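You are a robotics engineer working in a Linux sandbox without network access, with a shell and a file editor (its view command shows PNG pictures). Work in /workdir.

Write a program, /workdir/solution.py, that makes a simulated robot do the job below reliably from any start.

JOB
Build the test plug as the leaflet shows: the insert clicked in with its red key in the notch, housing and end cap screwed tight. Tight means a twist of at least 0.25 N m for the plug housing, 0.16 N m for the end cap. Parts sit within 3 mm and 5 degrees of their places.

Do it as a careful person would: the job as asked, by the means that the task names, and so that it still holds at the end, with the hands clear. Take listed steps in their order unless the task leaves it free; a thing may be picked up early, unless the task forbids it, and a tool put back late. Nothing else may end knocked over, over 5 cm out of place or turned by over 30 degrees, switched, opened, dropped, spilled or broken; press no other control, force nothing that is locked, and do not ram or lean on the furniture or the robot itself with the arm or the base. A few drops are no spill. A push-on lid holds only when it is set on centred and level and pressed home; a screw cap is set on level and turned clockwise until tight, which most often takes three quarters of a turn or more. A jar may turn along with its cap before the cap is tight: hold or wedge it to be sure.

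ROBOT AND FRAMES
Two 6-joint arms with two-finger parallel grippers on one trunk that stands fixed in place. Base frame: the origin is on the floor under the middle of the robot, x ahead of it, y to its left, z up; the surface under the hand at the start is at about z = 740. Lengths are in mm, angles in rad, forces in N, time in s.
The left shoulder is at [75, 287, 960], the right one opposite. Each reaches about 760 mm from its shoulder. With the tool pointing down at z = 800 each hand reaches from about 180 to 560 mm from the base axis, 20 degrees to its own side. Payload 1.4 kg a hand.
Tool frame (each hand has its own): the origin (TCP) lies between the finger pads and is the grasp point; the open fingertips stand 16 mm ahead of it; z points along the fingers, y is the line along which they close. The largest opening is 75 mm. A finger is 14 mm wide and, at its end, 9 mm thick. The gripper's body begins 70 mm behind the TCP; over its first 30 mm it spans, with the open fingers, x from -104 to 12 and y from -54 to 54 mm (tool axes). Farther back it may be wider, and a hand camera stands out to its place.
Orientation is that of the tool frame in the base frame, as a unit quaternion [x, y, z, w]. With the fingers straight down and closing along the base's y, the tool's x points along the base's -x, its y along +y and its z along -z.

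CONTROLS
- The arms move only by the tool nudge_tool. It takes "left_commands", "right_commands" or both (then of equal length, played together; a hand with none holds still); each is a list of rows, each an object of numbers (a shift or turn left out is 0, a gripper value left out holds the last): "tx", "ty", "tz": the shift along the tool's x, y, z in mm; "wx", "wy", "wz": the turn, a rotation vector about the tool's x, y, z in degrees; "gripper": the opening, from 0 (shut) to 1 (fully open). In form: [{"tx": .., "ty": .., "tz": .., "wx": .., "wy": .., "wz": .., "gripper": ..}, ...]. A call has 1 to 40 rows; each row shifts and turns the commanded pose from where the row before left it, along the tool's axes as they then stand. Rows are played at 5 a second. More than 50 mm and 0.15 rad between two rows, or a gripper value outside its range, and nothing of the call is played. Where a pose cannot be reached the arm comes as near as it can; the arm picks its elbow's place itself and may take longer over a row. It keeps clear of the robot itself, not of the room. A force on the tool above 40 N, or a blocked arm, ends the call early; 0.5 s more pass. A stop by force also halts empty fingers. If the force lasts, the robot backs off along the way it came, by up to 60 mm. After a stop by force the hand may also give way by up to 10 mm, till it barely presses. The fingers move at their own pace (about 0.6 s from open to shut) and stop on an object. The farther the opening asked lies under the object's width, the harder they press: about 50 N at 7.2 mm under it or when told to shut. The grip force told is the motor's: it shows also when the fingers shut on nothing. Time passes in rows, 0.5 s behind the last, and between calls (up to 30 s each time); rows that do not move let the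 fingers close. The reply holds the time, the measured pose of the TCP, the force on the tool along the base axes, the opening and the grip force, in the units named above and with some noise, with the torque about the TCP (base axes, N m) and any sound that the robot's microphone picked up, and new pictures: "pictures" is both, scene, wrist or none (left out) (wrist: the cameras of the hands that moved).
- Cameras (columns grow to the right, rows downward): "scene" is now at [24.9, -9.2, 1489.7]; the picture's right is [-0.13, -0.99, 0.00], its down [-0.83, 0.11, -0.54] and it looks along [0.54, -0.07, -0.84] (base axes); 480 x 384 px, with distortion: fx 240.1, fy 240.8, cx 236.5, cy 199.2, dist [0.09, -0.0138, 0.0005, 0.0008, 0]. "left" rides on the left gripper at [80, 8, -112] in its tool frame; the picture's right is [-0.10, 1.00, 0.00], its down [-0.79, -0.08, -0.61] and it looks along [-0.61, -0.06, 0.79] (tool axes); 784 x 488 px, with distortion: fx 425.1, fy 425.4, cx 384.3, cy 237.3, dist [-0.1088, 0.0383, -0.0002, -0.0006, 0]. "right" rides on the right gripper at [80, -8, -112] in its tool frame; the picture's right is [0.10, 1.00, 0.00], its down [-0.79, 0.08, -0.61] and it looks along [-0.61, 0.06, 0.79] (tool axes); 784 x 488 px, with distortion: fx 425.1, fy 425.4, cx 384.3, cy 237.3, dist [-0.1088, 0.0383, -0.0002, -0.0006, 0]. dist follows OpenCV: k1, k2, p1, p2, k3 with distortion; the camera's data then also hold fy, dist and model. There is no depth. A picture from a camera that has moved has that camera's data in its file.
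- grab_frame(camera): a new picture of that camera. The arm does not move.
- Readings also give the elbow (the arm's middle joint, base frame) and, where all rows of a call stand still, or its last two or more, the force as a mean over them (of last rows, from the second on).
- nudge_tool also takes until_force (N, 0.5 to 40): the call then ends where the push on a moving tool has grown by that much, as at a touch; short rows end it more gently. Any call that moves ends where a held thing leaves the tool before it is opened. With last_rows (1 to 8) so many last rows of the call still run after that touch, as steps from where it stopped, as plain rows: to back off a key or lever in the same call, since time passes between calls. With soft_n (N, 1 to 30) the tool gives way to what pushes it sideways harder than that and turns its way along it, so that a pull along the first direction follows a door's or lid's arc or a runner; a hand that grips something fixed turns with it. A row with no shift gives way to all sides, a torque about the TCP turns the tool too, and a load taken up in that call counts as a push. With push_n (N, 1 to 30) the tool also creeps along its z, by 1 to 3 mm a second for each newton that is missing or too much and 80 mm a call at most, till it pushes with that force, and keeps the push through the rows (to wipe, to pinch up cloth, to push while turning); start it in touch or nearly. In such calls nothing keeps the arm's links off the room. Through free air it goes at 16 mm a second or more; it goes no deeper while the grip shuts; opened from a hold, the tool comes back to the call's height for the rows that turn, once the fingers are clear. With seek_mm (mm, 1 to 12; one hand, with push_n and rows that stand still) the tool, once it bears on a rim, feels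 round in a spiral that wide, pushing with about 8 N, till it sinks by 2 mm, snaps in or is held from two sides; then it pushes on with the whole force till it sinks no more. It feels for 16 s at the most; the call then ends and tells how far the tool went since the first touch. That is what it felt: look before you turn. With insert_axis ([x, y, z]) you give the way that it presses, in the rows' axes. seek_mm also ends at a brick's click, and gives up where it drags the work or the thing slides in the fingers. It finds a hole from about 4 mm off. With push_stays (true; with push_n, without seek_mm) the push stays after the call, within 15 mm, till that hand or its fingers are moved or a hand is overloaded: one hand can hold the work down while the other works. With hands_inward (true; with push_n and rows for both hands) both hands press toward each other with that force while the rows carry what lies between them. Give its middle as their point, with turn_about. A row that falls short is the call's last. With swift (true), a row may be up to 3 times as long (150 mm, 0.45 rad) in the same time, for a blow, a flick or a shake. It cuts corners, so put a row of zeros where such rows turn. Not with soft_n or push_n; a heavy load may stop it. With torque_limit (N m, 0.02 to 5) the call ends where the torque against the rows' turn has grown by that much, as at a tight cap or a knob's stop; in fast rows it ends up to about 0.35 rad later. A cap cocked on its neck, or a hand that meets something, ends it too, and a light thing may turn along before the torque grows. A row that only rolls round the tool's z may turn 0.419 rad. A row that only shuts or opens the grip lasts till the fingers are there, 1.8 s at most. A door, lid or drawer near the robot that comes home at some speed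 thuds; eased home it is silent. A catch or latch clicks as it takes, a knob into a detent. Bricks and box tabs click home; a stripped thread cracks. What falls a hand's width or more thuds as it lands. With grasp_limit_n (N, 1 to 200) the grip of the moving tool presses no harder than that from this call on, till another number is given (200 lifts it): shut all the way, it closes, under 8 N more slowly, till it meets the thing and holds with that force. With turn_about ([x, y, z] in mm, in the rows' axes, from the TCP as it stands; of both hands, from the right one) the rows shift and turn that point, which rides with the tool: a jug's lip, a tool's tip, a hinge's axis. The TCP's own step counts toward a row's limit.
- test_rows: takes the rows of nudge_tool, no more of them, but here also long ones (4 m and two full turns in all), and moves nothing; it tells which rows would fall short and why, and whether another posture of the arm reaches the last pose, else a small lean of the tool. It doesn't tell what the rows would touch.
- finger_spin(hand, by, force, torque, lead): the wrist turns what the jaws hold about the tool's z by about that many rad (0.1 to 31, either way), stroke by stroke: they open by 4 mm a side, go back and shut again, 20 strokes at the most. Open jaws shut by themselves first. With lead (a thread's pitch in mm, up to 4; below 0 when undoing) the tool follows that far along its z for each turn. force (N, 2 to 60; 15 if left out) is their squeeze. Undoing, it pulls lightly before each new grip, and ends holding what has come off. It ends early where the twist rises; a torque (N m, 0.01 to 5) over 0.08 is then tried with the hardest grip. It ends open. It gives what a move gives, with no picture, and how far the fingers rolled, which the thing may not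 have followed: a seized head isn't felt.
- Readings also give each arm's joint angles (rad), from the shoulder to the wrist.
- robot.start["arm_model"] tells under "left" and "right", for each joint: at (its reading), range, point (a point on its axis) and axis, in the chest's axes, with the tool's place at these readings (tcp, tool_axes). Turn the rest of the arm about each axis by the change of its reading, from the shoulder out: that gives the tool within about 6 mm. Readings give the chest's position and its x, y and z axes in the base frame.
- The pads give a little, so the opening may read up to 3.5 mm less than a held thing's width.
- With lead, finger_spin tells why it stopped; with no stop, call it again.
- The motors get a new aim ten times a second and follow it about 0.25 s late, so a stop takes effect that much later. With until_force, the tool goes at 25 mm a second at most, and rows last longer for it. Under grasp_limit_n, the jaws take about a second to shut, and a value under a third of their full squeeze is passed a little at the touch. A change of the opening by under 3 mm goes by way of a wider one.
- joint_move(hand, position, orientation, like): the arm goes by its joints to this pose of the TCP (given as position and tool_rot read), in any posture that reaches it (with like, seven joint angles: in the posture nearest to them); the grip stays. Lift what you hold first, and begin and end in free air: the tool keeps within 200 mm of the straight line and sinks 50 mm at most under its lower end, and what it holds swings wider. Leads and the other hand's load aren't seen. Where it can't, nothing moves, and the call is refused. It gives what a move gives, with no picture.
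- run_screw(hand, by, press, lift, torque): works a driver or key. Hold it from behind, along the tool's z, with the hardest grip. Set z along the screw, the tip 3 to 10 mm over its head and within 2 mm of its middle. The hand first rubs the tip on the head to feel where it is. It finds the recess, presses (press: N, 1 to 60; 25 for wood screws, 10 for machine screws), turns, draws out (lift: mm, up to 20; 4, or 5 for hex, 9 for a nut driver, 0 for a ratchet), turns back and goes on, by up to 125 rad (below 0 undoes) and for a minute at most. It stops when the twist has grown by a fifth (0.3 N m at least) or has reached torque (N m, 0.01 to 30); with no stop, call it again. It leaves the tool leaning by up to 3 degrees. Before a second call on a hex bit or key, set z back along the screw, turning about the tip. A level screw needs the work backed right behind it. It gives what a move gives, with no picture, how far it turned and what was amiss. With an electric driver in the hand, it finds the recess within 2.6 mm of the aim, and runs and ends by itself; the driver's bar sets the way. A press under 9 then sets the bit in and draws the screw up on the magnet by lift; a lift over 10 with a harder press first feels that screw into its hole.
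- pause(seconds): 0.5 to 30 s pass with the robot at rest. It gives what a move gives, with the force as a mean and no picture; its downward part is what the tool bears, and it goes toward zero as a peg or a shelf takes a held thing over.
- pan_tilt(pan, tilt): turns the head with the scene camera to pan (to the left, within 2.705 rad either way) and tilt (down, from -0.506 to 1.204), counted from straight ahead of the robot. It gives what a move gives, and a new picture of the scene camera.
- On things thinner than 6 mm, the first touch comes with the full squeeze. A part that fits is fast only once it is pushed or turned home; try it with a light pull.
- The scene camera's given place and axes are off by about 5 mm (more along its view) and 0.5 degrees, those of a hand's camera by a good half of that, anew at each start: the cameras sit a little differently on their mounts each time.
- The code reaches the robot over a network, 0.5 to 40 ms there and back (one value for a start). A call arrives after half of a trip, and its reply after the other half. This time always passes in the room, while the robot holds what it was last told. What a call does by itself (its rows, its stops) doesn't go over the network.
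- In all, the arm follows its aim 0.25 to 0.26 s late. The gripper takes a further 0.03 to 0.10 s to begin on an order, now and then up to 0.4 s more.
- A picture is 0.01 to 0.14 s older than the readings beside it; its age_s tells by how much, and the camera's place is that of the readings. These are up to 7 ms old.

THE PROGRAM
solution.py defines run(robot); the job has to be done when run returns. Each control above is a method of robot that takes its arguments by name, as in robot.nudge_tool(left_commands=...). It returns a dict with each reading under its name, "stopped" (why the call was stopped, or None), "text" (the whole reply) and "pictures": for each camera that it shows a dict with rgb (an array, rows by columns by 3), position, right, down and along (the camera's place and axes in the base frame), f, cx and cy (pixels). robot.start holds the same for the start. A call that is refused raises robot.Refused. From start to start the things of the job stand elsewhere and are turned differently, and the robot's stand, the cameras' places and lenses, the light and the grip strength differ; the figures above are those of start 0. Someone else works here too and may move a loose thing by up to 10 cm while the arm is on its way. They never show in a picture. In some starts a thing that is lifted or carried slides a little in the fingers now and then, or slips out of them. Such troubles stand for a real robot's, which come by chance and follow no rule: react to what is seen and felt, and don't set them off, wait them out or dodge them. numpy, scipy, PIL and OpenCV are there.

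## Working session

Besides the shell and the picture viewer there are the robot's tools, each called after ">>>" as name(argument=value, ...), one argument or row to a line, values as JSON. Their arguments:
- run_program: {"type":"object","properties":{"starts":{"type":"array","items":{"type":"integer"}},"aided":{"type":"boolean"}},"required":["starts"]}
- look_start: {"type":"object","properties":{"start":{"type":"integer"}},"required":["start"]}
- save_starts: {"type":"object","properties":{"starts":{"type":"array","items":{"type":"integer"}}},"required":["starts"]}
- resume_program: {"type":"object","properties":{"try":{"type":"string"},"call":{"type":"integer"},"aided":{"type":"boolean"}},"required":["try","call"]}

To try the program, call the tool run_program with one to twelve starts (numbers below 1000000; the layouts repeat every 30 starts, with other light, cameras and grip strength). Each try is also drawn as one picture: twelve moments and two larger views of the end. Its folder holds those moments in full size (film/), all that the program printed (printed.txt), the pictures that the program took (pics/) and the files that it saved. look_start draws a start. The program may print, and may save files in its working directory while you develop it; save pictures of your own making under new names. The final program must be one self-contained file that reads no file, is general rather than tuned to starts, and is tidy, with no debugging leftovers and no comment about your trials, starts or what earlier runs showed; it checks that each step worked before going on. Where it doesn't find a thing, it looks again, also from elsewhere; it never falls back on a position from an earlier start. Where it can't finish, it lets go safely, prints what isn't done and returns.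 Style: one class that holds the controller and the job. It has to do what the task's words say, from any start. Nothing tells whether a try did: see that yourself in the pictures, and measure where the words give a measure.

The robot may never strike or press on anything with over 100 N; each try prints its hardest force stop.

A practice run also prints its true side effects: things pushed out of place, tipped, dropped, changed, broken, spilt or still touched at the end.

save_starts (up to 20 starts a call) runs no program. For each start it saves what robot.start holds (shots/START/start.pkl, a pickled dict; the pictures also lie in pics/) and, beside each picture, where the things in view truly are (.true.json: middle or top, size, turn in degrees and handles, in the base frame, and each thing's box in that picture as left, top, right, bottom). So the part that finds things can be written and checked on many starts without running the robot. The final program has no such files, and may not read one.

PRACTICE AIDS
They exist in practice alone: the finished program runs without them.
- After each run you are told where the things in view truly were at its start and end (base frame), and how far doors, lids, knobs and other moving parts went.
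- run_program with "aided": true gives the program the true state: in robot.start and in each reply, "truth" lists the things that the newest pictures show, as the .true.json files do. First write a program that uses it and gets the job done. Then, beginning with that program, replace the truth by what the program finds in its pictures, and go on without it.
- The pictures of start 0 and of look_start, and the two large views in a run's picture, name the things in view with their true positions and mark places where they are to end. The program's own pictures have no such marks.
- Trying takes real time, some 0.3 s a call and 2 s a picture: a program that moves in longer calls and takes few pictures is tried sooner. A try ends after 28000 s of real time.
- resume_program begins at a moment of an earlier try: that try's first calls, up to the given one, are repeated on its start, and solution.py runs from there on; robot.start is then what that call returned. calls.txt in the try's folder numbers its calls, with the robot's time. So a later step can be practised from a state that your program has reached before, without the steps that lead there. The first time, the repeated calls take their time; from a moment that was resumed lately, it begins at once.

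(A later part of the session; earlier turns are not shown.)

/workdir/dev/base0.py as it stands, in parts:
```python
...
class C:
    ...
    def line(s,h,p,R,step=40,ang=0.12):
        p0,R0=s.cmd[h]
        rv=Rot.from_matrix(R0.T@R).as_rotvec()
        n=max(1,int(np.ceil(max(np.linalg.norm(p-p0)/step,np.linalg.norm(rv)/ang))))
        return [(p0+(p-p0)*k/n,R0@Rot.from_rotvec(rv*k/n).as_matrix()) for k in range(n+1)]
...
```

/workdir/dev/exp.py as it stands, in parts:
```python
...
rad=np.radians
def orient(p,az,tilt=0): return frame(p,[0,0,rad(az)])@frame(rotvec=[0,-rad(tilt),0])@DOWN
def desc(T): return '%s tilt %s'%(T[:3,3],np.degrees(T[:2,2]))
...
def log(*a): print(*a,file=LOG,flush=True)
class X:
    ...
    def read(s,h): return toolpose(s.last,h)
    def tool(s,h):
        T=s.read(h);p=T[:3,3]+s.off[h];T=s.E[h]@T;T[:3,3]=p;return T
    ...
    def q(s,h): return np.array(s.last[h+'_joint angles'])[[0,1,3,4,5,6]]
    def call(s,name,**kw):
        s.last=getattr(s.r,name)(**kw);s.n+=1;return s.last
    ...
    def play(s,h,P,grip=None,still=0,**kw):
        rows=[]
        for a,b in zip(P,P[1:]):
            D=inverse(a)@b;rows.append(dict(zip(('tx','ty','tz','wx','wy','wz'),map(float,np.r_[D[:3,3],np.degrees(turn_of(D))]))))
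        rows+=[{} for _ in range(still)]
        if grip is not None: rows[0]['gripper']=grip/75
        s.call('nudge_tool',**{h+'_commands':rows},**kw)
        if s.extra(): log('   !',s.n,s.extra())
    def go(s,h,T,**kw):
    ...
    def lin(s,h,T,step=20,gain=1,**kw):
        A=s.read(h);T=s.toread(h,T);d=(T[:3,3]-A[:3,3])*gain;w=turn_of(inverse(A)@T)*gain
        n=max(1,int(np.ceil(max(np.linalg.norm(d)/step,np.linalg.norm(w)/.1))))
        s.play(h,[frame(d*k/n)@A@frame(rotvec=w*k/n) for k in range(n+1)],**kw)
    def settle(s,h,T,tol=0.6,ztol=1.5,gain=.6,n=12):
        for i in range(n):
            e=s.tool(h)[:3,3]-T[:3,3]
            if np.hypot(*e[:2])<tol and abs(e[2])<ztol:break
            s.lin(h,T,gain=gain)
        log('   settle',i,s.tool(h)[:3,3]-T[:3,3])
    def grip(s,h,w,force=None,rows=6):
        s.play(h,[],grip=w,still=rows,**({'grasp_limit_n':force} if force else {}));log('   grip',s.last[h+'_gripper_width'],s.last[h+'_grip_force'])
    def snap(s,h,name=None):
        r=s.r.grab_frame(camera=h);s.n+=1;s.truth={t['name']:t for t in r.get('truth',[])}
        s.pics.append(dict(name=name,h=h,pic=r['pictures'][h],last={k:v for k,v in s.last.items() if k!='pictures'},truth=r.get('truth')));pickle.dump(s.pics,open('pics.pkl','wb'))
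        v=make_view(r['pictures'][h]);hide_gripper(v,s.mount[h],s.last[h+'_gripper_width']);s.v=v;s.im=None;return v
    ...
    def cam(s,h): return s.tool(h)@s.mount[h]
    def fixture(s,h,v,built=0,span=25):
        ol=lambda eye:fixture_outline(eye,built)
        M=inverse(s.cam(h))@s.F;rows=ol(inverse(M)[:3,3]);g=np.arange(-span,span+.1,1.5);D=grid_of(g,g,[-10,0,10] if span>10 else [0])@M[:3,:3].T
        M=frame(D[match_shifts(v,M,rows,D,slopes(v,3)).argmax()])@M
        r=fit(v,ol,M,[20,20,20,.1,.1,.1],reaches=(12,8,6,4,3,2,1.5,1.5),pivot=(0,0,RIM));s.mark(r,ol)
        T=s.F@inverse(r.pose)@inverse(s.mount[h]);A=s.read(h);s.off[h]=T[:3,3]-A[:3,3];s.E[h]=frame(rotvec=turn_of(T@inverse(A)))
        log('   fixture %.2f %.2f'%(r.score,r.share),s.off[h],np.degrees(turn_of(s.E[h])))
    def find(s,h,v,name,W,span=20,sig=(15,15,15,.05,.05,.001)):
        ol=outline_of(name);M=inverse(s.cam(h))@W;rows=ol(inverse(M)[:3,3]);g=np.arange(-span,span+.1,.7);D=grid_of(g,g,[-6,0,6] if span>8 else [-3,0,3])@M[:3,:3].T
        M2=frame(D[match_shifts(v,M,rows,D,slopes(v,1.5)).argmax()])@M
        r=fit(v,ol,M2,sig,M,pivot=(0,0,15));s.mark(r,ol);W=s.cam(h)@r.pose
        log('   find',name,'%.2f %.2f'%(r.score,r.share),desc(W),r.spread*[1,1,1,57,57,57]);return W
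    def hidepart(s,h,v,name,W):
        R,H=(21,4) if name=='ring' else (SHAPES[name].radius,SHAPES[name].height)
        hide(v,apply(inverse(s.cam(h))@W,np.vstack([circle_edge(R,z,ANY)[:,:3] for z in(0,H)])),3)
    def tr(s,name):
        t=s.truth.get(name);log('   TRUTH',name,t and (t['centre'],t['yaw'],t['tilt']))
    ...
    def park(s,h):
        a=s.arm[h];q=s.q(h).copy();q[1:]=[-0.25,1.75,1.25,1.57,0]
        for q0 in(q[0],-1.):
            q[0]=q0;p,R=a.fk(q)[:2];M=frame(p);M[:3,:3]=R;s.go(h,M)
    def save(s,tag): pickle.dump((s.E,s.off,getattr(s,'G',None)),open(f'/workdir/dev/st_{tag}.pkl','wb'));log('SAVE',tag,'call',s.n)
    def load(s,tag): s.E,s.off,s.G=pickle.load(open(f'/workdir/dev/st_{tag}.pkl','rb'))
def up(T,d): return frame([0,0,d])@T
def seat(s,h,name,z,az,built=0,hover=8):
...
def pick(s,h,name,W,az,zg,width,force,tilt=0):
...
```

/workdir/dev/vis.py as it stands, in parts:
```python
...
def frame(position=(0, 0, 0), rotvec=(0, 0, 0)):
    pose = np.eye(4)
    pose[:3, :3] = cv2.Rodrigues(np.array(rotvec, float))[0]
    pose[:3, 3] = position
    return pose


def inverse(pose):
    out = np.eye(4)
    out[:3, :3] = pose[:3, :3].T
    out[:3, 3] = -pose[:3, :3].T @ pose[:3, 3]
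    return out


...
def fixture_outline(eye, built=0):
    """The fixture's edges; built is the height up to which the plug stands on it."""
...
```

```bash
cd /workdir; cat dev/shape.py dev/ov.py dev/pv.py; cat runs/008_start1/out.txt; sed -n 25,40p runs/008_start1/calls.txt | cut -c1-200
```

```text
import sys;sys.path.insert(0,'/workdir/dev')
from vis import *
import json,pickle
np.set_printoptions(precision=2,suppress=True,linewidth=150)
def loadview(f):
    p=json.load(open(f[:-4]+'.json'));p['rgb']=cv2.imread(f)[...,::-1].copy();return make_view(p)
def darkmask(v):
    d=(v.rgb.max(2)<70).astype(np.uint8); d=cv2.morphologyEx(d,cv2.MORPH_OPEN,np.ones((3,3),np.uint8))
    n,l=cv2.connectedComponents(d); keep=set(np.unique(l[380:,150:650]))-{0}
    v.hidden=cv2.dilate(np.isin(l,list(keep)).astype(np.uint8),np.ones((5,5),np.uint8)); v.hidden[:165]=0; v.hidden[350:]=1
def draw(v,pose,rows,im=None,s=1,col=(255,0,255)):
    if im is None: im=cv2.resize(np.clip(v.rgb,0,255).astype(np.uint8),None,fx=s,fy=s,interpolation=cv2.INTER_CUBIC)
    px,_=on_picture(v,pose,rows)
    for p in px: cv2.circle(im,tuple(int(round(((a+.5)*s-.5)*16)) for a in p),12,col,-1,cv2.LINE_AA,4)
    return im
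def fit_shape(items,outline,par,free,reaches=(8,6,4,3,2,2,1.5,1.5),psig={},extra=None):
    """items: list of dict(view,pose,prior(pose),sigma(6),**); outline(par,eye,item)->(rows, keep mask)"""
    par=dict(par);par0=dict(par);n=len(free)
    for reach in reaches:
        N=n+6*len(items);H=np.zeros((N,N));g=np.zeros(N);allr=[]
        for i,it in enumerate(items):
            v,M=it['view'],it['pose'];eye=inverse(M)[:3,3]
            rows,keep=outline(par,eye,it);rows=rows[keep]
            px,nr=on_picture(v,M,rows);off,st,ok=find_edges(v,px,nr,rows[:,9:12],reach)
            J=np.zeros((len(px),n+6))
            for k,name in enumerate(free):
                r2=outline({**par,name:par[name]+1e-3},eye,it)[0]
                if len(r2)==len(keep): J[:,k]=np.sum((project(v,apply(M,r2[keep,:3]))-px)*nr,1)/1e-3
            for k in range(6):
                d=np.zeros(6);d[k]=1e-4
                J[:,n+k]=np.sum((project(v,apply(M@frame(d[:3],d[3:]),rows[:,:3]))-px)*nr,1)/1e-4
            w=rows[:,12]*ok*st/(st+5)/(1+(off/(0.4*reach))**2)**2/max(0.5,0.3*reach)**2
            idx=np.r_[np.arange(n),n+6*it.get('tie',i)+np.arange(6)]
            H[np.ix_(idx,idx)]+=J.T@(J*w[:,None]);g[idx]+=J.T@(w*off)
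            D=inverse(M)@it['prior'];e=np.r_[D[:3,3],turn_of(D)];s=1/np.array(it['sigma'],float)**2
            own=n+6*i+np.arange(6);H[own,own]+=s;g[own]+=s*e
            good=ok&(st>2)&(abs(off)<1);it['score']=good.sum()/max(1,ok.sum());it['rms']=np.sqrt(np.mean(off[good]**2)) if good.any() else 9;it['rows']=rows;it['off']=off
        for k,name in enumerate(free):
            s=1/psig.get(name,2.)**2;H[k,k]+=s;g[k]+=s*(par0[name]-par[name])
        d=np.linalg.solve(H,g)
        for k,name in enumerate(free): par[name]+=d[k]
        for i,it in enumerate(items):
            e=d[n+6*it.get('tie',i):][:6];it['pose']=it['pose']@frame(e[:3],e[3:])
    sd=np.sqrt(np.diag(np.linalg.inv(H)))
    print({k:'%.2f±%.2f'%(par[k],sd[i]) for i,k in enumerate(free)})
    return par
def sight(rows,eye,solid):
    steps=np.cumsum(np.linspace(0.8,3.5,36))[:,None,None]
    return ~solid(rows[:,:3]+steps*unit(eye-rows[:,:3])).any(axis=0)

def toolpose(last,h):
    T=frame(last[h+'_position']);T[:3,:3]=Rotation.from_quat(last[h+'_tool_rot']).as_matrix();return T
import sys,glob;sys.path.insert(0,'/workdir/dev')
from pv import *
import os
d=sorted(glob.glob(f'/workdir/runs/{sys.argv[1]}*'))[-1];P=pickle.load(open(d+'/pics.pkl','rb'))
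ims=[]
for i in map(int,sys.argv[2].split(',')):
    f=d+'/ov%02d.png'%i
    im=cv2.imread(f)[...,::-1] if os.path.exists(f) else cv2.resize(P[i]['pic']['rgb'],None,fx=2,fy=2,interpolation=cv2.INTER_CUBIC)
    ims.append(crop(im,(520,60,1040,620),float(sys.argv[3]) if len(sys.argv)>3 else .75,f"{i} {P[i]['name']}"))
grid(ims,4)
import sys,glob,pickle,cv2,numpy as np
def pics(run): return pickle.load(open(sorted(glob.glob(f'/workdir/runs/{run}*'))[-1]+'/pics.pkl','rb'))
def grid(ims,cols,out='a'):
    h=max(i.shape[0] for i in ims);w=max(i.shape[1] for i in ims)
    W=np.zeros((h*((len(ims)+cols-1)//cols),w*min(cols,len(ims)),3),np.uint8)
    for i,im in enumerate(ims): W[h*(i//cols):h*(i//cols)+im.shape[0],w*(i%cols):w*(i%cols)+im.shape[1]]=im
    cv2.imwrite(f'/workdir/view/{out}.png',W[...,::-1])
def crop(im,box,s,label=None,rot=True):
    x0,y0,x1,y1=box
    c=cv2.resize(im[y0:y1,x0:x1],None,fx=s,fy=s,interpolation=cv2.INTER_CUBIC)
    if rot:c=c[::-1,::-1].copy()
    if label is not None: cv2.putText(c,str(label),(3,14),0,.5,(255,255,0),1)
    return c
   fixture 0.83 0.88 [ 2.03 -9.47 -1.86] [-1.18  1.68 -3.22]
   find ring 0.78 1.00 [ 421.99 -177.38  754.62] tilt [-0.58  1.84] [0.21 0.2  0.65 0.87 0.91 0.06]
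   settle 0 [ 0.37 -0.3   0.73]
   settle 0 [0.27 0.4  0.13]
   find ring 0.68 1.00 [ 420.92 -174.64  753.91] tilt [-0.51  2.09] [0.19 0.17 0.47 0.61 0.6  0.06]
   grip 41.4 12.1
   find ring 0.75 0.85 [ 417.01 -176.91  852.34] tilt [1.64 2.25] [0.27 0.23 0.68 0.63 0.6  0.06]
   G [ 2.25  2.51 11.31] tilt [-0.12 -0.03]
   G [3.08 0.02 9.22] tilt [-1.15  0.9 ]
   TRUTH sealing ring ([418.0, -172.0, 853.0], -137.0, 2)
   find ring 0.62 0.85 [318.63 -33.76 827.59] tilt [ 1.27 -0.58] [0.29 0.27 0.68 0.7  0.67 0.06]
   fixture 0.86 0.56 [ 2.57 -9.   -3.14] [-1.74  1.64 -3.06]
   part in fixture [ 1.17 -2.11 84.3 ] tilt [-0.89 -0.87] G [ 3.46 -0.12  8.46] tilt [-2.92  1.54]
   find ring 0.58 0.85 [317.14 -36.21 817.46] tilt [ 2.05 -0.5 ] [0.31 0.28 0.7  0.62 0.73 0.06]
   fixture 0.88 0.57 [ 2.05 -9.09 -3.44] [-1.57  1.87 -2.87]
   part in fixture [ 0.94  1.76 75.18] tilt [-2.09 -1.14] G [ 3.46 -0.15  8.77] tilt [-4.32  1.32]
   TRUTH sealing ring ([319.0, -37.0, 817.0], -111.0, 1)
   settle 10 [-0.35 -0.38 -0.04]
SAVE ring_over call 29
down n 30 [321.05 -36.89 823.36] tilt [ 4.68 -0.17] F [-0.1, 0.3, 4.1] M [-0.06, 0.06, 0.03] w 41.4
   TRUTH sealing ring ([321.0, -36.0, 815.0], -111.0, 15)
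   grip 55.4 0.0
   TRUTH sealing ring ([321.0, -36.0, 815.0], -111.0, 15)
   fixture 0.74 0.81 [ 2.02 -8.63 -3.46] [-1.13  1.63 -2.91]
   TRUTH sealing ring ([321.0, -36.0, 815.0], -111.0, 15)
   find ring 0.37 1.00 [321.89 -36.74 809.91] tilt [ 3.18 -2.46] [0.44 0.31 1.07 1.17 1.46 0.06]
SAVE ring_done call 35
25 29.9 s nudge_tool
26 30.6 s nudge_tool
27 31.3 s nudge_tool
28 32.0 s nudge_tool
29 32.8 s nudge_tool
30 34.5 s nudge_tool
31 34.5 s grab_frame
32 36.5 s nudge_tool
33 36.5 s grab_frame
34 38.0 s nudge_tool
35 38.0 s grab_frame
```

```bash
cd /workdir; cat >> dev/exp.py <<'EOF'
def aligned(s,z,az):
    W=s.F@frame([0,0,z]);T=orient([0,0,0],az,s.tilt);ax=(T@s.G)[:3,2];T=frame(rotvec=np.cross(ax,UP))@T;T[:3,3]=W[:3,3]-(T@s.G)[:3,3];return T
def measure(s,h,name,tag,built=0,sig=(3,3,3,.05,.05,.001)):
    v=s.snap(h,tag);P=s.find(h,v,name,s.tool(h)@s.G,4,sig);s.G=inverse(s.tool(h))@P
    s.hidepart(h,v,name,P);s.fixture(h,v,built,6);log('   part in fixture',desc(inverse(s.F)@s.tool(h)@s.G),'G',desc(s.G))
def descend(s,h,T,depth,step=1.0,gain=.6,tol=.5,n=40):
    "closed loop: go down only while aligned"
    z=s.tool(h)[2,3]
    for i in range(n):
        A=s.tool(h);e=T[:3,3]-A[:3,3]
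        log('     ',s.n,-e,np.round(s.last[h+'_ft_force'],0))
        if e[2]>depth:break
        d=np.r_[e[:2]*gain,-step if np.hypot(*e[:2])<tol else 0]
        R=s.read(h);s.play(h,[R,frame(s.E[h][:3,:3].T@d)@R])
EOF
cat > solution.py <<'EOF'
exec(open('/workdir/dev/exp.py').read())
def run(robot):
    s=X(robot,1,frame([318.5,-35.7,742],[0,0,rad(135)]));s.load('ring_over');s.tilt=0;h='right';s.n=29
    s.grip(h,0,200,4)
    measure(s,h,'ring','hard');s.tr('sealing ring')
    T=aligned(s,RIM,-20);s.settle(h,up(T,3))
    measure(s,h,'ring','near');s.tr('sealing ring')
    T=aligned(s,RIM,-20)
    descend(s,h,T,7)
    measure(s,h,'ring','down',sig=(3,3,3,.3,.3,.001));s.tr('sealing ring')
    s.grip(h,55);s.snap(h,'ring_rel');s.tr('sealing ring')
    s.lin(h,up(T,60));s.fixture(h,s.snap(h,'ring_done'));s.tr('sealing ring');log(desc(inverse(s.F)@s.find(h,s.v,'ring',s.F@frame([0,0,FLANGE]),3)))
    s.save('ring_done')
EOF
```

```text
(no output)
```

>>> resume_program(
  try="008_start1",
  call=29,
  aided=true,
)

```text
start 1: the program ran to its end; ended at 73 s after 55 calls; force stops 0; side effects: none; picture: runs/009_start1/film.png
truly, at the start (base frame, mm): sealing ring middle [422.0, -170.0, 757.0], turned -137.0 degrees; spacer sleeve middle [245.0, -207.0, 751.0], turned -64.0 degrees; contact insert middle [398.0, 104.0, 765.0], turned -14.0 degrees; plug housing middle [493.0, -42.0, 776.0], turned -113.0 degrees; end cap middle [337.0, -300.0, 755.0], turned -128.0 degrees; leaflet middle [500.0, -370.0, 873.0], turned -138.0 degrees; peg board middle [422.0, -170.0, 747.0], turned -137.0 degrees
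truly, at the end (base frame, mm): sealing ring middle [318.0, -36.0, 804.0], turned -110.0 degrees; spacer sleeve middle [245.0, -207.0, 751.0], turned -64.0 degrees; contact insert middle [398.0, 104.0, 765.0], turned -14.0 degrees; plug housing middle [493.0, -42.0, 776.0], turned -113.0 degrees; end cap middle [337.0, -300.0, 755.0], turned -128.0 degrees; peg board middle [422.0, -170.0, 747.0], turned -137.0 degrees; leaflet middle [500.0, -370.0, 873.0], turned -138.0 degrees
```

```bash
cd /workdir; cat $(ls -d runs/* | tail -1)/out.txt
```

```text
   grip 40.6 55.1
   find ring 0.75 0.86 [322.37 -33.79 817.16] tilt [2.55 2.32] [0.3  0.19 0.49 0.51 0.5  0.06]
   fixture 0.84 0.55 [ 2.64 -9.23 -4.  ] [-1.38  1.75 -2.9 ]
   part in fixture [-1.9  -4.45 74.59] tilt [-0.2  -3.22] G [ 3.74 -0.24  9.72] tilt [-6.52  5.04]
   TRUTH sealing ring ([325.0, -34.0, 818.0], -111.0, 4)
   settle 7 [0.1  0.56 0.24]
   find ring 0.75 0.86 [318.48 -35.08 817.23] tilt [0.35 0.14] [0.3  0.21 0.53 0.53 0.47 0.06]
   fixture 0.84 0.56 [  4.17 -10.75  -4.74] [-1.41  1.49 -3.04]
   part in fixture [-1.73 -0.46 74.49] tilt [ 0.06 -0.19] G [ 3.86 -0.21  9.51] tilt [-6.81  5.34]
   TRUTH sealing ring ([322.0, -37.0, 818.0], -111.0, 1)
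      39 [ 1.56 -0.88  2.69] [-2. -4. -1.]
      40 [ 1.76 -0.68  2.99] [ 0. -0.  1.]
      41 [ 1.46 -0.48  3.09] [3. 1. 0.]
      42 [0.36 0.32 2.89] [2. 1. 0.]
      43 [0.36 0.22 2.79] [2. 1. 2.]
      44 [0.36 0.32 2.69] [3. 2. 2.]
      45 [-0.54 -0.08  2.39] [1. 3. 2.]
      46 [-0.84 -0.08  2.19] [2. 1. 1.]
      47 [-0.74 -0.18  1.99] [1. 0. 1.]
      48 [-0.84 -0.18  2.09] [1. 1. 2.]
      49 [-0.74 -0.38  1.99] [-0. -0.  1.]
      50 [-0.74 -0.38  1.99] [ 1. -1.  0.]
      51 [-0.74 -0.38  1.99] [-0. -0.  1.]
      52 [-0.54 -0.38  1.49] [-1. -1.  1.]
      53 [-0.54 -0.38  1.49] [-0. -1.  1.]
      54 [-0.74 -0.08  1.19] [-2. -2.  1.]
      55 [-0.54  0.02  0.89] [-1. -1.  0.]
      56 [-0.54  0.12  0.89] [-2. -1.  2.]
      57 [-0.54  0.12  0.89] [-1. -1.  1.]
      58 [-0.14 -0.78  0.69] [-1. -1.  0.]
      59 [-0.14 -0.78  0.69] [-2. -0.  1.]
      60 [-0.54 -0.28  0.99] [-1. -0.  1.]
      61 [-0.54 -0.28  0.99] [-2. -1.  1.]
      62 [-0.44 -0.18  0.89] [-2. -0.  1.]
      63 [-0.44 -0.18  0.79] [-1. -1.  1.]
      64 [-1.24  0.22 -1.81] [-4. -5.  1.]
      65 [-0.64 -0.58 -2.01] [-1. -1. -0.]
      66 [-0.24 -0.38 -2.51] [-2. -2.  1.]
      67 [-1.14  0.12 -3.91] [-4. -4. -0.]
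      68 [-0.14 -0.18 -4.01] [-1. -1.  0.]
      69 [-0.14  0.02 -4.81] [-1. -1.  1.]
      70 [-0.74  0.52 -4.91] [-2. -3.  2.]
      71 [ 0.06 -0.58 -4.61] [-1. -1.  1.]
      72 [ 0.06 -0.58 -4.61] [-2.  0.  1.]
      73 [ 0.06 -0.48 -4.61] [-2. -0.  1.]
      74 [-0.14 -0.28 -4.61] [-2. -1.  1.]
      75 [-0.44  0.42 -5.01] [-4. -2.  3.]
      76 [-0.14 -0.18 -4.61] [-2. -1.  2.]
      77 [ 0.06 -0.28 -4.81] [-2. -1.  3.]
      78 [-0.74  0.72 -4.71] [2. 1. 3.]
   find ring 0.46 0.86 [319.33 -36.26 807.94] tilt [1.34 0.9 ] [0.41 0.25 0.67 0.68 0.59 0.06]
   fixture 0.85 0.58 [ 3.03 -9.79 -4.24] [-1.51  1.62 -2.86]
   part in fixture [ 0.51 -0.03 66.44] tilt [-0.33 -1.74] G [ 2.81 -0.01 10.62] tilt [-6.84  5.38]
   TRUTH sealing ring ([319.0, -35.0, 811.0], -110.0, 2)
   grip 55.4 0.1
   TRUTH sealing ring ([318.0, -36.0, 804.0], -110.0, 0)
   fixture 0.79 0.79 [  3.97 -10.76  -4.92] [-1.03  2.34 -2.8 ]
   TRUTH sealing ring ([318.0, -36.0, 804.0], -110.0, 0)
   find ring 0.53 1.00 [317.44 -35.75 802.43] tilt [-1.89  0.78] [0.29 0.27 0.84 1.21 1.22 0.06]
[ 0.71  0.79 60.43] tilt [1.89 0.79]
SAVE ring_done call 84
```

```bash
cd /workdir; cat > solution.py <<'EOF'
exec(open('/workdir/dev/exp.py').read())
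def run(robot):
    s=X(robot,1,frame([318.5,-35.7,742],[0,0,rad(135)]));s.load('ring_done');s.tilt=0;h='right';s.n=84
    D=[];cmd=np.zeros(3)
    def rec(tag,pic=False):
        vis=None
        if pic:
            v=s.snap(h,tag);ol=lambda eye:fixture_outline(eye,0)
            r=fit(v,ol,inverse(s.cam(h))@s.F,[20,20,20,.1,.1,.1],reaches=(12,8,6,4,3,2,1.5,1.5),pivot=(0,0,RIM));vis=s.F@inverse(r.pose)@inverse(s.mount[h])
        D.append(dict(tag=tag,t=s.last['t'],cmd=cmd.copy(),read=s.read(h),q=s.q(h),f=s.last[h+'_ft_force'],vis=vis))
    R0=s.read(h)
    def mv(*ds,still=0):
        P=[R0]
        for d in ds: P.append(frame(d)@P[-1]);cmd[:]+=d
        s.play(h,P,still=still)
    for i in range(14): s.call('pause',seconds=0.5);rec('pause',i%3==0)
    for i in range(10): mv(still=1);rec('still',i%3==0)
    for ax in (0,1,2):
        for sg,n in ((1,8),(-1,16),(1,8)):
            for i in range(n): mv(np.eye(3)[ax]*sg);rec('ramp%d'%ax,i%2==1)
    for k in range(6):
        mv([0,4,10],[0,4,10],[0,-4,0],[0,-4,0],*[[0,0,-4]]*5);rec('rep',True)
        s.call('pause',seconds=1);rec('rep2',True)
    pickle.dump(D,open('D.pkl','wb'))
EOF
cat > dev/plant.py <<'EOF'
import sys,glob,pickle,numpy as np,cv2
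D=pickle.load(open(sorted(glob.glob('/workdir/runs/*/D.pkl'))[-1],'rb'))
p0=D[0]['read'][:3,3];v0=D[0]['vis'][:3,3]
im=np.full((900,1400,3),255,np.uint8)
for ax in range(3):
    for g in range(-10,11,2): cv2.line(im,(0,150+300*ax-g*13),(1400,150+300*ax-g*13),(220,220,220) if g else (150,150,150),1)
    for i,d in enumerate(D):
        x=10+i*int(1380/len(D));Y=lambda v:int(150+300*ax-v*13)
        cv2.circle(im,(x,Y(d['cmd'][ax])),2,(0,0,0),-1);cv2.circle(im,(x,Y(d['read'][ax,3]-p0[ax])),3,(255,0,0),-1)
        if d['vis'] is not None: cv2.circle(im,(x,Y(d['vis'][ax,3]-v0[ax])),4,(0,0,255),1)
        if ax==0 and (i==0 or D[i-1]['tag'][:3]+D[i-1]['tag'][4:]!=d['tag'][:3]+d['tag'][4:]): cv2.putText(im,d['tag'],(x,15),0,.5,(0,0,0));cv2.line(im,(x-4,0),(x-4,900),(200,200,200))
cv2.imwrite('/workdir/view/a.png',im)
EOF
```

```text
(no output)
```

>>> resume_program(
  try="009_start1",
  call=84,
  aided=true,
)

```text
start 1: the program ran to its end; ended at 202 s after 201 calls; force stops 0; side effects: none; picture: runs/010_start1/film.png
truly, at the start (base frame, mm): sealing ring middle [422.0, -170.0, 757.0], turned -137.0 degrees; spacer sleeve middle [245.0, -207.0, 751.0], turned -64.0 degrees; contact insert middle [398.0, 104.0, 765.0], turned -14.0 degrees; plug housing middle [493.0, -42.0, 776.0], turned -113.0 degrees; end cap middle [337.0, -300.0, 755.0], turned -128.0 degrees; leaflet middle [500.0, -370.0, 873.0], turned -138.0 degrees; peg board middle [422.0, -170.0, 747.0], turned -137.0 degrees
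truly, at the end (base frame, mm): sealing ring middle [318.0, -35.0, 804.0], turned -110.0 degrees; spacer sleeve middle [245.0, -207.0, 751.0], turned -64.0 degrees; contact insert middle [398.0, 104.0, 765.0], turned -14.0 degrees; plug housing middle [493.0, -42.0, 776.0], turned -113.0 degrees; end cap middle [337.0, -300.0, 755.0], turned -128.0 degrees; peg board middle [422.0, -170.0, 747.0], turned -137.0 degrees; leaflet middle [500.0, -370.0, 873.0], turned -138.0 degrees
```

```bash
cd /workdir; python3 dev/plant.py; tail -3 runs/009_start1/calls.txt
```

```text
82 72.0 s grab_frame
83 73.4 s nudge_tool
84 73.4 s grab_frame
```

View /workdir/view/a.png

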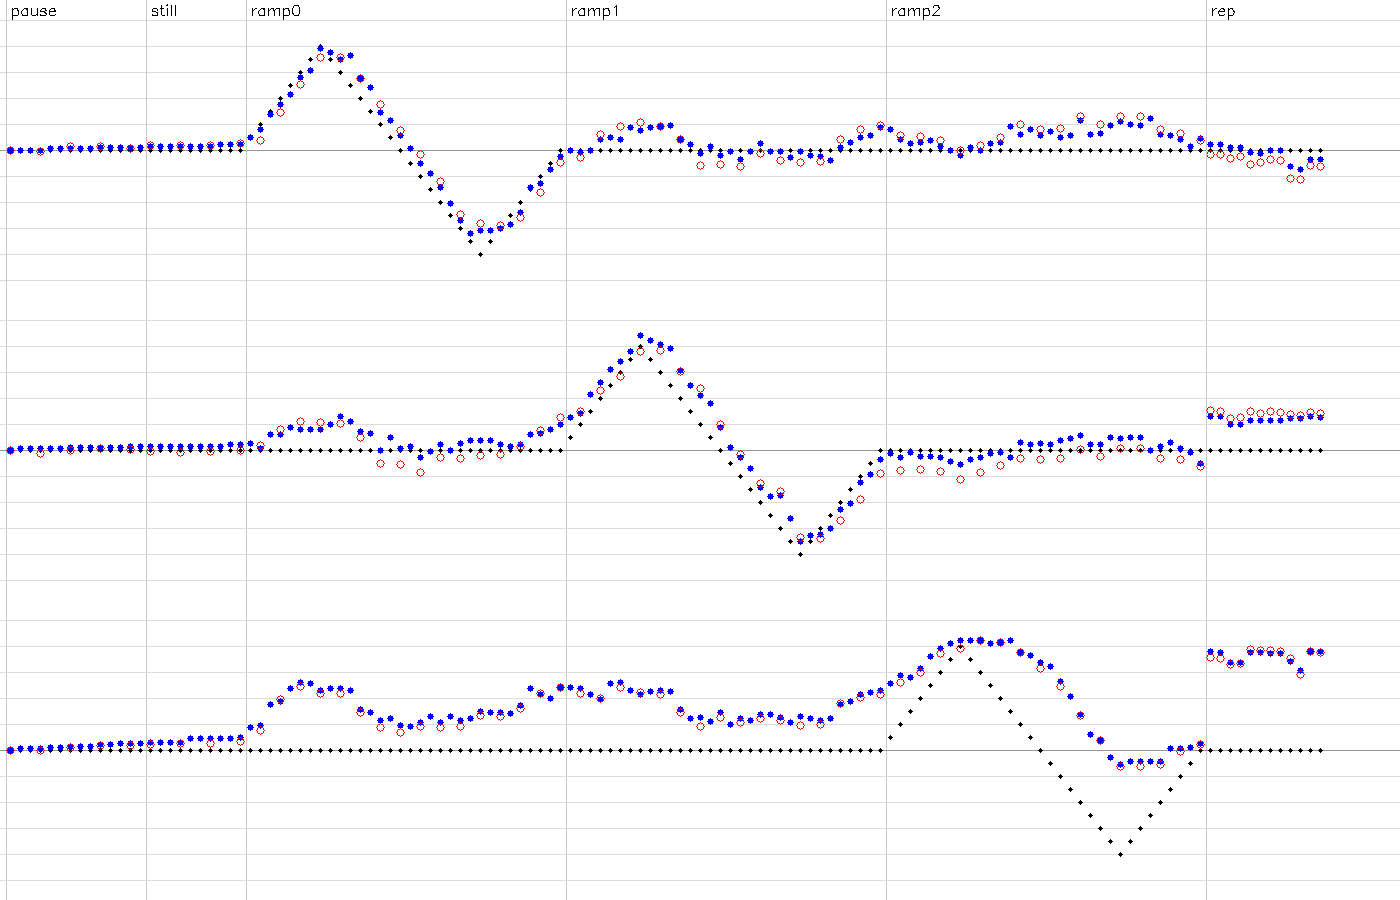

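```bash
cd /workdir
cat > solution.py <<'EOF'
exec(open('/workdir/dev/exp.py').read())
def run(robot):
    s=X(robot,1,frame([318.2,-35.5,743.3],[0,0,rad(135)]));s.load('ring_done');s.tilt=0;h='right';s.n=84
    for az,z,b in ((-20,870,20),(-80,850,10),(40,850,10),(100,850,10),(40,960,0)):
        s.go(h,orient([318,-36,z],az)@frame([b,0,0]));s.fixture(h,s.snap(h,'ringcal'))
    s.go(h,orient([300,-200,980],20));s.park(h);h='left'
    s.go(h,orient([300,200,980],-20))
    s.go(h,orient([318,-36,900],-45));s.fixture(h,s.snap(h,'fix'))
    for az in (-100,-40,20,60):
        s.go(h,orient([398,104,830],az));s.snap(h,'ins');s.find(h,s.v,'insert',frame([398,104,740]))
    s.save('ins_look')
EOF
```

```text
(no output)
```

>>> resume_program(
  try="009_start1",
  call=84,
  aided=true,
)

```text
start 1: the program ran to its end; ended at 110 s after 24 calls; force stops 0; side effects: none; picture: runs/011_start1/film.png
truly, at the start (base frame, mm): sealing ring middle [422.0, -170.0, 757.0], turned -137.0 degrees; spacer sleeve middle [245.0, -207.0, 751.0], turned -64.0 degrees; contact insert middle [398.0, 104.0, 765.0], turned -14.0 degrees; plug housing middle [493.0, -42.0, 776.0], turned -113.0 degrees; end cap middle [337.0, -300.0, 755.0], turned -128.0 degrees; leaflet middle [500.0, -370.0, 873.0], turned -138.0 degrees; peg board middle [422.0, -170.0, 747.0], turned -137.0 degrees
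truly, at the end (base frame, mm): sealing ring middle [318.0, -35.0, 804.0], turned -110.0 degrees; spacer sleeve middle [245.0, -207.0, 751.0], turned -64.0 degrees; contact insert middle [429.0, 23.0, 765.0], turned -13.0 degrees; plug housing middle [493.0, -42.0, 776.0], turned -113.0 degrees; end cap middle [337.0, -300.0, 755.0], turned -128.0 degrees; peg board middle [422.0, -170.0, 747.0], turned -137.0 degrees; terminal block middle [216.0, -721.0, 753.0], turned -140.0 degrees; bench bin middle [247.0, -757.0, 782.0], turned -135.0 degrees; leaflet middle [500.0, -370.0, 873.0], turned -138.0 degrees; terminal block middle [279.0, -793.0, 753.0], turned -130.0 degrees
```

```bash
cd /workdir; cat $(ls -d runs/* | tail -1)/out.txt; python3 dev/ov.py 011 0,1,3,5,6,7,8,9
```

```text
   fixture 0.80 0.98 [  4.37 -10.12  -2.62] [-1.57  1.52 -3.03]
UNREACH right [311.89 -16.03 852.62] 11.625577631002818 [0.74 0.39 1.88 0.83 1.57 2.03]
   fixture 0.80 0.95 [  3.78 -10.59  -4.2 ] [-2.22  1.34 -2.91]
   fixture 0.76 0.92 [  2.1  -11.3   -2.41] [-1.55  1.83 -3.31]
   fixture 0.77 0.93 [  1.94 -14.87  -3.09] [-1.84  1.89 -3.46]
   fixture 0.81 0.85 [ 0.32 -8.71 -2.69] [-1.46  1.67 -2.76]
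   fixture 0.84 0.99 [-0.08  3.23 -0.13] [ 0.85 -0.17  1.7 ]
   find insert 0.15 1.00 [417.62  84.06 746.86] tilt [ 0.44 -0.6 ] [0.4  1.2  1.79 1.32 0.94 0.06]
   find insert 0.11 1.00 [414.36 102.53 748.62] tilt [0.38 0.41] [0.95 0.83 2.43 0.94 1.05 0.06]
   find insert 0.11 1.00 [418.07  97.35 740.24] tilt [ 0.22 -0.64] [1.33 0.32 2.46 0.79 1.09 0.06]
   find insert 0.09 1.00 [398.59  87.67 742.58] tilt [-0.13  0.16] [0.8  0.7  2.67 1.12 1.13 0.06]
SAVE ins_look call 108
```

View /workdir/view/a.png

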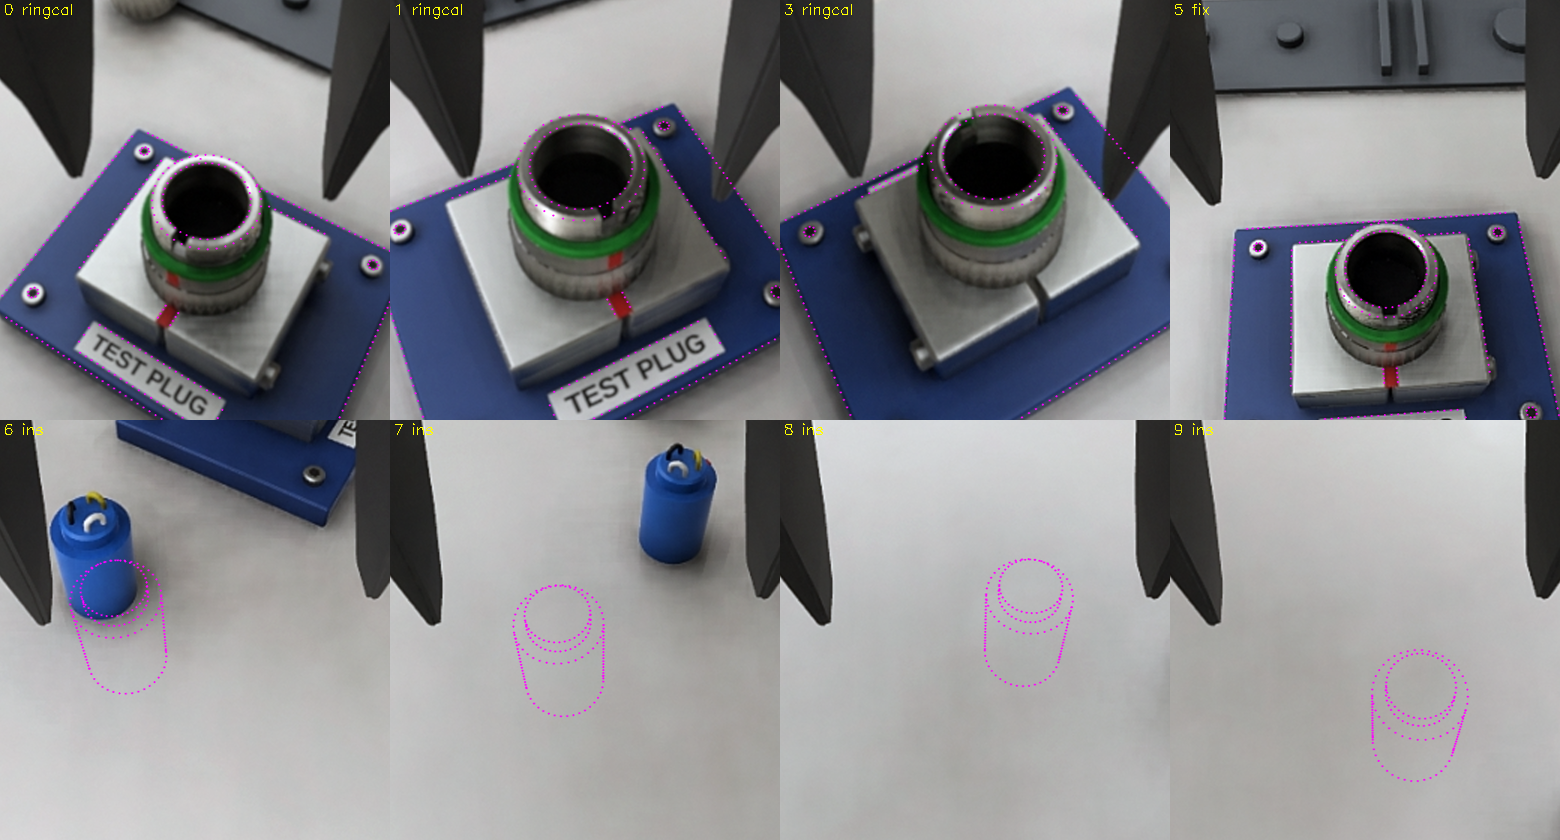

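```bash
cd /workdir; cat > solution.py <<'EOF'
exec(open('/workdir/dev/exp.py').read())
def run(robot):
    s=X(robot,1,frame([318.2,-35.5,743.3],[0,0,rad(135)]));s.load('ins_look');s.tilt=0;h='left';s.n=108
    W=frame([429,23,740])
    for az in (60,0,-60,-100,-140):
        s.go(h,orient([429,23,822],az)@frame([15,0,0]));s.snap(h,'ins');W=s.find(h,s.v,'insert',W);s.tr('contact insert')
    pick(s,h,'insert',W,-130,44.5,50,200);s.tr('contact insert')
    T=seat(s,h,'insert',RIM,18,FLANGE+4);s.tr('contact insert')
    s.save('ins_over')
EOF
```

```text
(no output)
```

>>> resume_program(
  try="011_start1",
  call=108,
  aided=true,
)

```text
start 1: the program ran to its end; ended at 143 s after 26 calls; force stops 0; side effects: plug insert is still touched; picture: runs/012_start1/film.png
truly, at the start (base frame, mm): sealing ring middle [422.0, -170.0, 757.0], turned -137.0 degrees; spacer sleeve middle [245.0, -207.0, 751.0], turned -64.0 degrees; contact insert middle [398.0, 104.0, 765.0], turned -14.0 degrees; plug housing middle [493.0, -42.0, 776.0], turned -113.0 degrees; end cap middle [337.0, -300.0, 755.0], turned -128.0 degrees; leaflet middle [500.0, -370.0, 873.0], turned -138.0 degrees; peg board middle [422.0, -170.0, 747.0], turned -137.0 degrees
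truly, at the end (base frame, mm): sealing ring middle [318.0, -35.0, 804.0], turned -110.0 degrees; spacer sleeve middle [245.0, -207.0, 751.0], turned -64.0 degrees; contact insert middle [318.0, -33.0, 843.0], turned 135.0 degrees; end cap middle [337.0, -300.0, 755.0], turned -128.0 degrees; peg board middle [422.0, -170.0, 747.0], turned -137.0 degrees; leaflet middle [500.0, -370.0, 873.0], turned -138.0 degrees; terminal block middle [216.0, -721.0, 753.0], turned -140.0 degrees; bench bin middle [247.0, -757.0, 782.0], turned -135.0 degrees; terminal block middle [279.0, -793.0, 753.0], turned -130.0 degrees
```

```bash
cd /workdir; cat $(ls -d runs/* | tail -1)/out.txt; python3 dev/ov.py 012 0,3,4,5,6,7,8,9
```

```text
   find insert 0.80 1.00 [428.41  24.74 740.39] tilt [-0.61 -0.25] [0.15 0.22 0.52 0.26 0.22 0.06]
   TRUTH contact insert ([429.0, 23.0, 765.0], -13.0, 0)
   find insert 0.75 1.00 [430.02  23.92 740.77] tilt [-0.65  0.19] [0.27 0.06 0.54 0.18 0.3  0.06]
   TRUTH contact insert ([429.0, 23.0, 765.0], -13.0, 0)
   find insert 0.79 1.00 [430.34  22.47 740.59] tilt [-0.56  0.03] [0.13 0.25 0.51 0.26 0.21 0.06]
   TRUTH contact insert ([429.0, 23.0, 765.0], -13.0, 0)
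   find insert 0.76 1.00 [430.73  22.18 741.6 ] tilt [-0.36  0.21] [0.09 0.26 0.51 0.26 0.19 0.06]
   TRUTH contact insert ([429.0, 23.0, 765.0], -13.0, 0)
   find insert 0.76 1.00 [430.26  22.21 741.6 ] tilt [-0.5   0.11] [0.23 0.16 0.53 0.21 0.24 0.06]
   TRUTH contact insert ([429.0, 23.0, 765.0], -13.0, 0)
   find insert 0.82 1.00 [429.68  21.71 741.  ] tilt [-0.48 -0.16] [0.15 0.14 0.55 0.2  0.21 0.06]
   settle 1 [-0.28  0.44 -0.93]
   settle 0 [-0.08 -0.16  0.27]
   find insert 0.74 1.00 [430.29  23.26 741.44] tilt [-0.32 -0.05] [0.14 0.13 0.34 0.18 0.18 0.06]
   grip 24.5 56.0
   find insert 0.69 0.68 [428.65  23.83 835.61] tilt [-0.36  0.03] [0.18 0.18 0.48 0.22 0.21 0.06]
   G [ 0.21  0.91 41.44] tilt [ 0.43 -0.17]
   G [ 0.11  0.22 41.56] tilt [ 0.45 -0.51]
   TRUTH contact insert ([429.0, 24.0, 858.0], -13.0, 0)
   find insert 0.64 0.69 [318.96 -37.57 830.23] tilt [-0.49  0.7 ] [0.18 0.19 0.47 0.23 0.22 0.06]
   fixture 0.83 0.70 [2.05 2.95 0.04] [1.64 0.44 1.74]
   part in fixture [-2.99 -0.46 87.1 ] tilt [-0.15 -0.03] G [ 0.19  0.24 41.65] tilt [ 0.24 -0.45]
   find insert 0.69 0.69 [317.02 -34.66 820.31] tilt [ 0.14 -0.23] [0.19 0.18 0.46 0.23 0.23 0.06]
   fixture 0.83 0.70 [ 1.86  2.97 -0.9 ] [1.54 0.67 1.81]
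   part in fixture [ 1.64  0.53 76.07] tilt [-0.36 -0.17] G [ 0.2   0.12 41.63] tilt [ 0.23 -0.26]
   TRUTH contact insert ([318.0, -33.0, 843.0], 135.0, 0)
SAVE ins_over call 134
```

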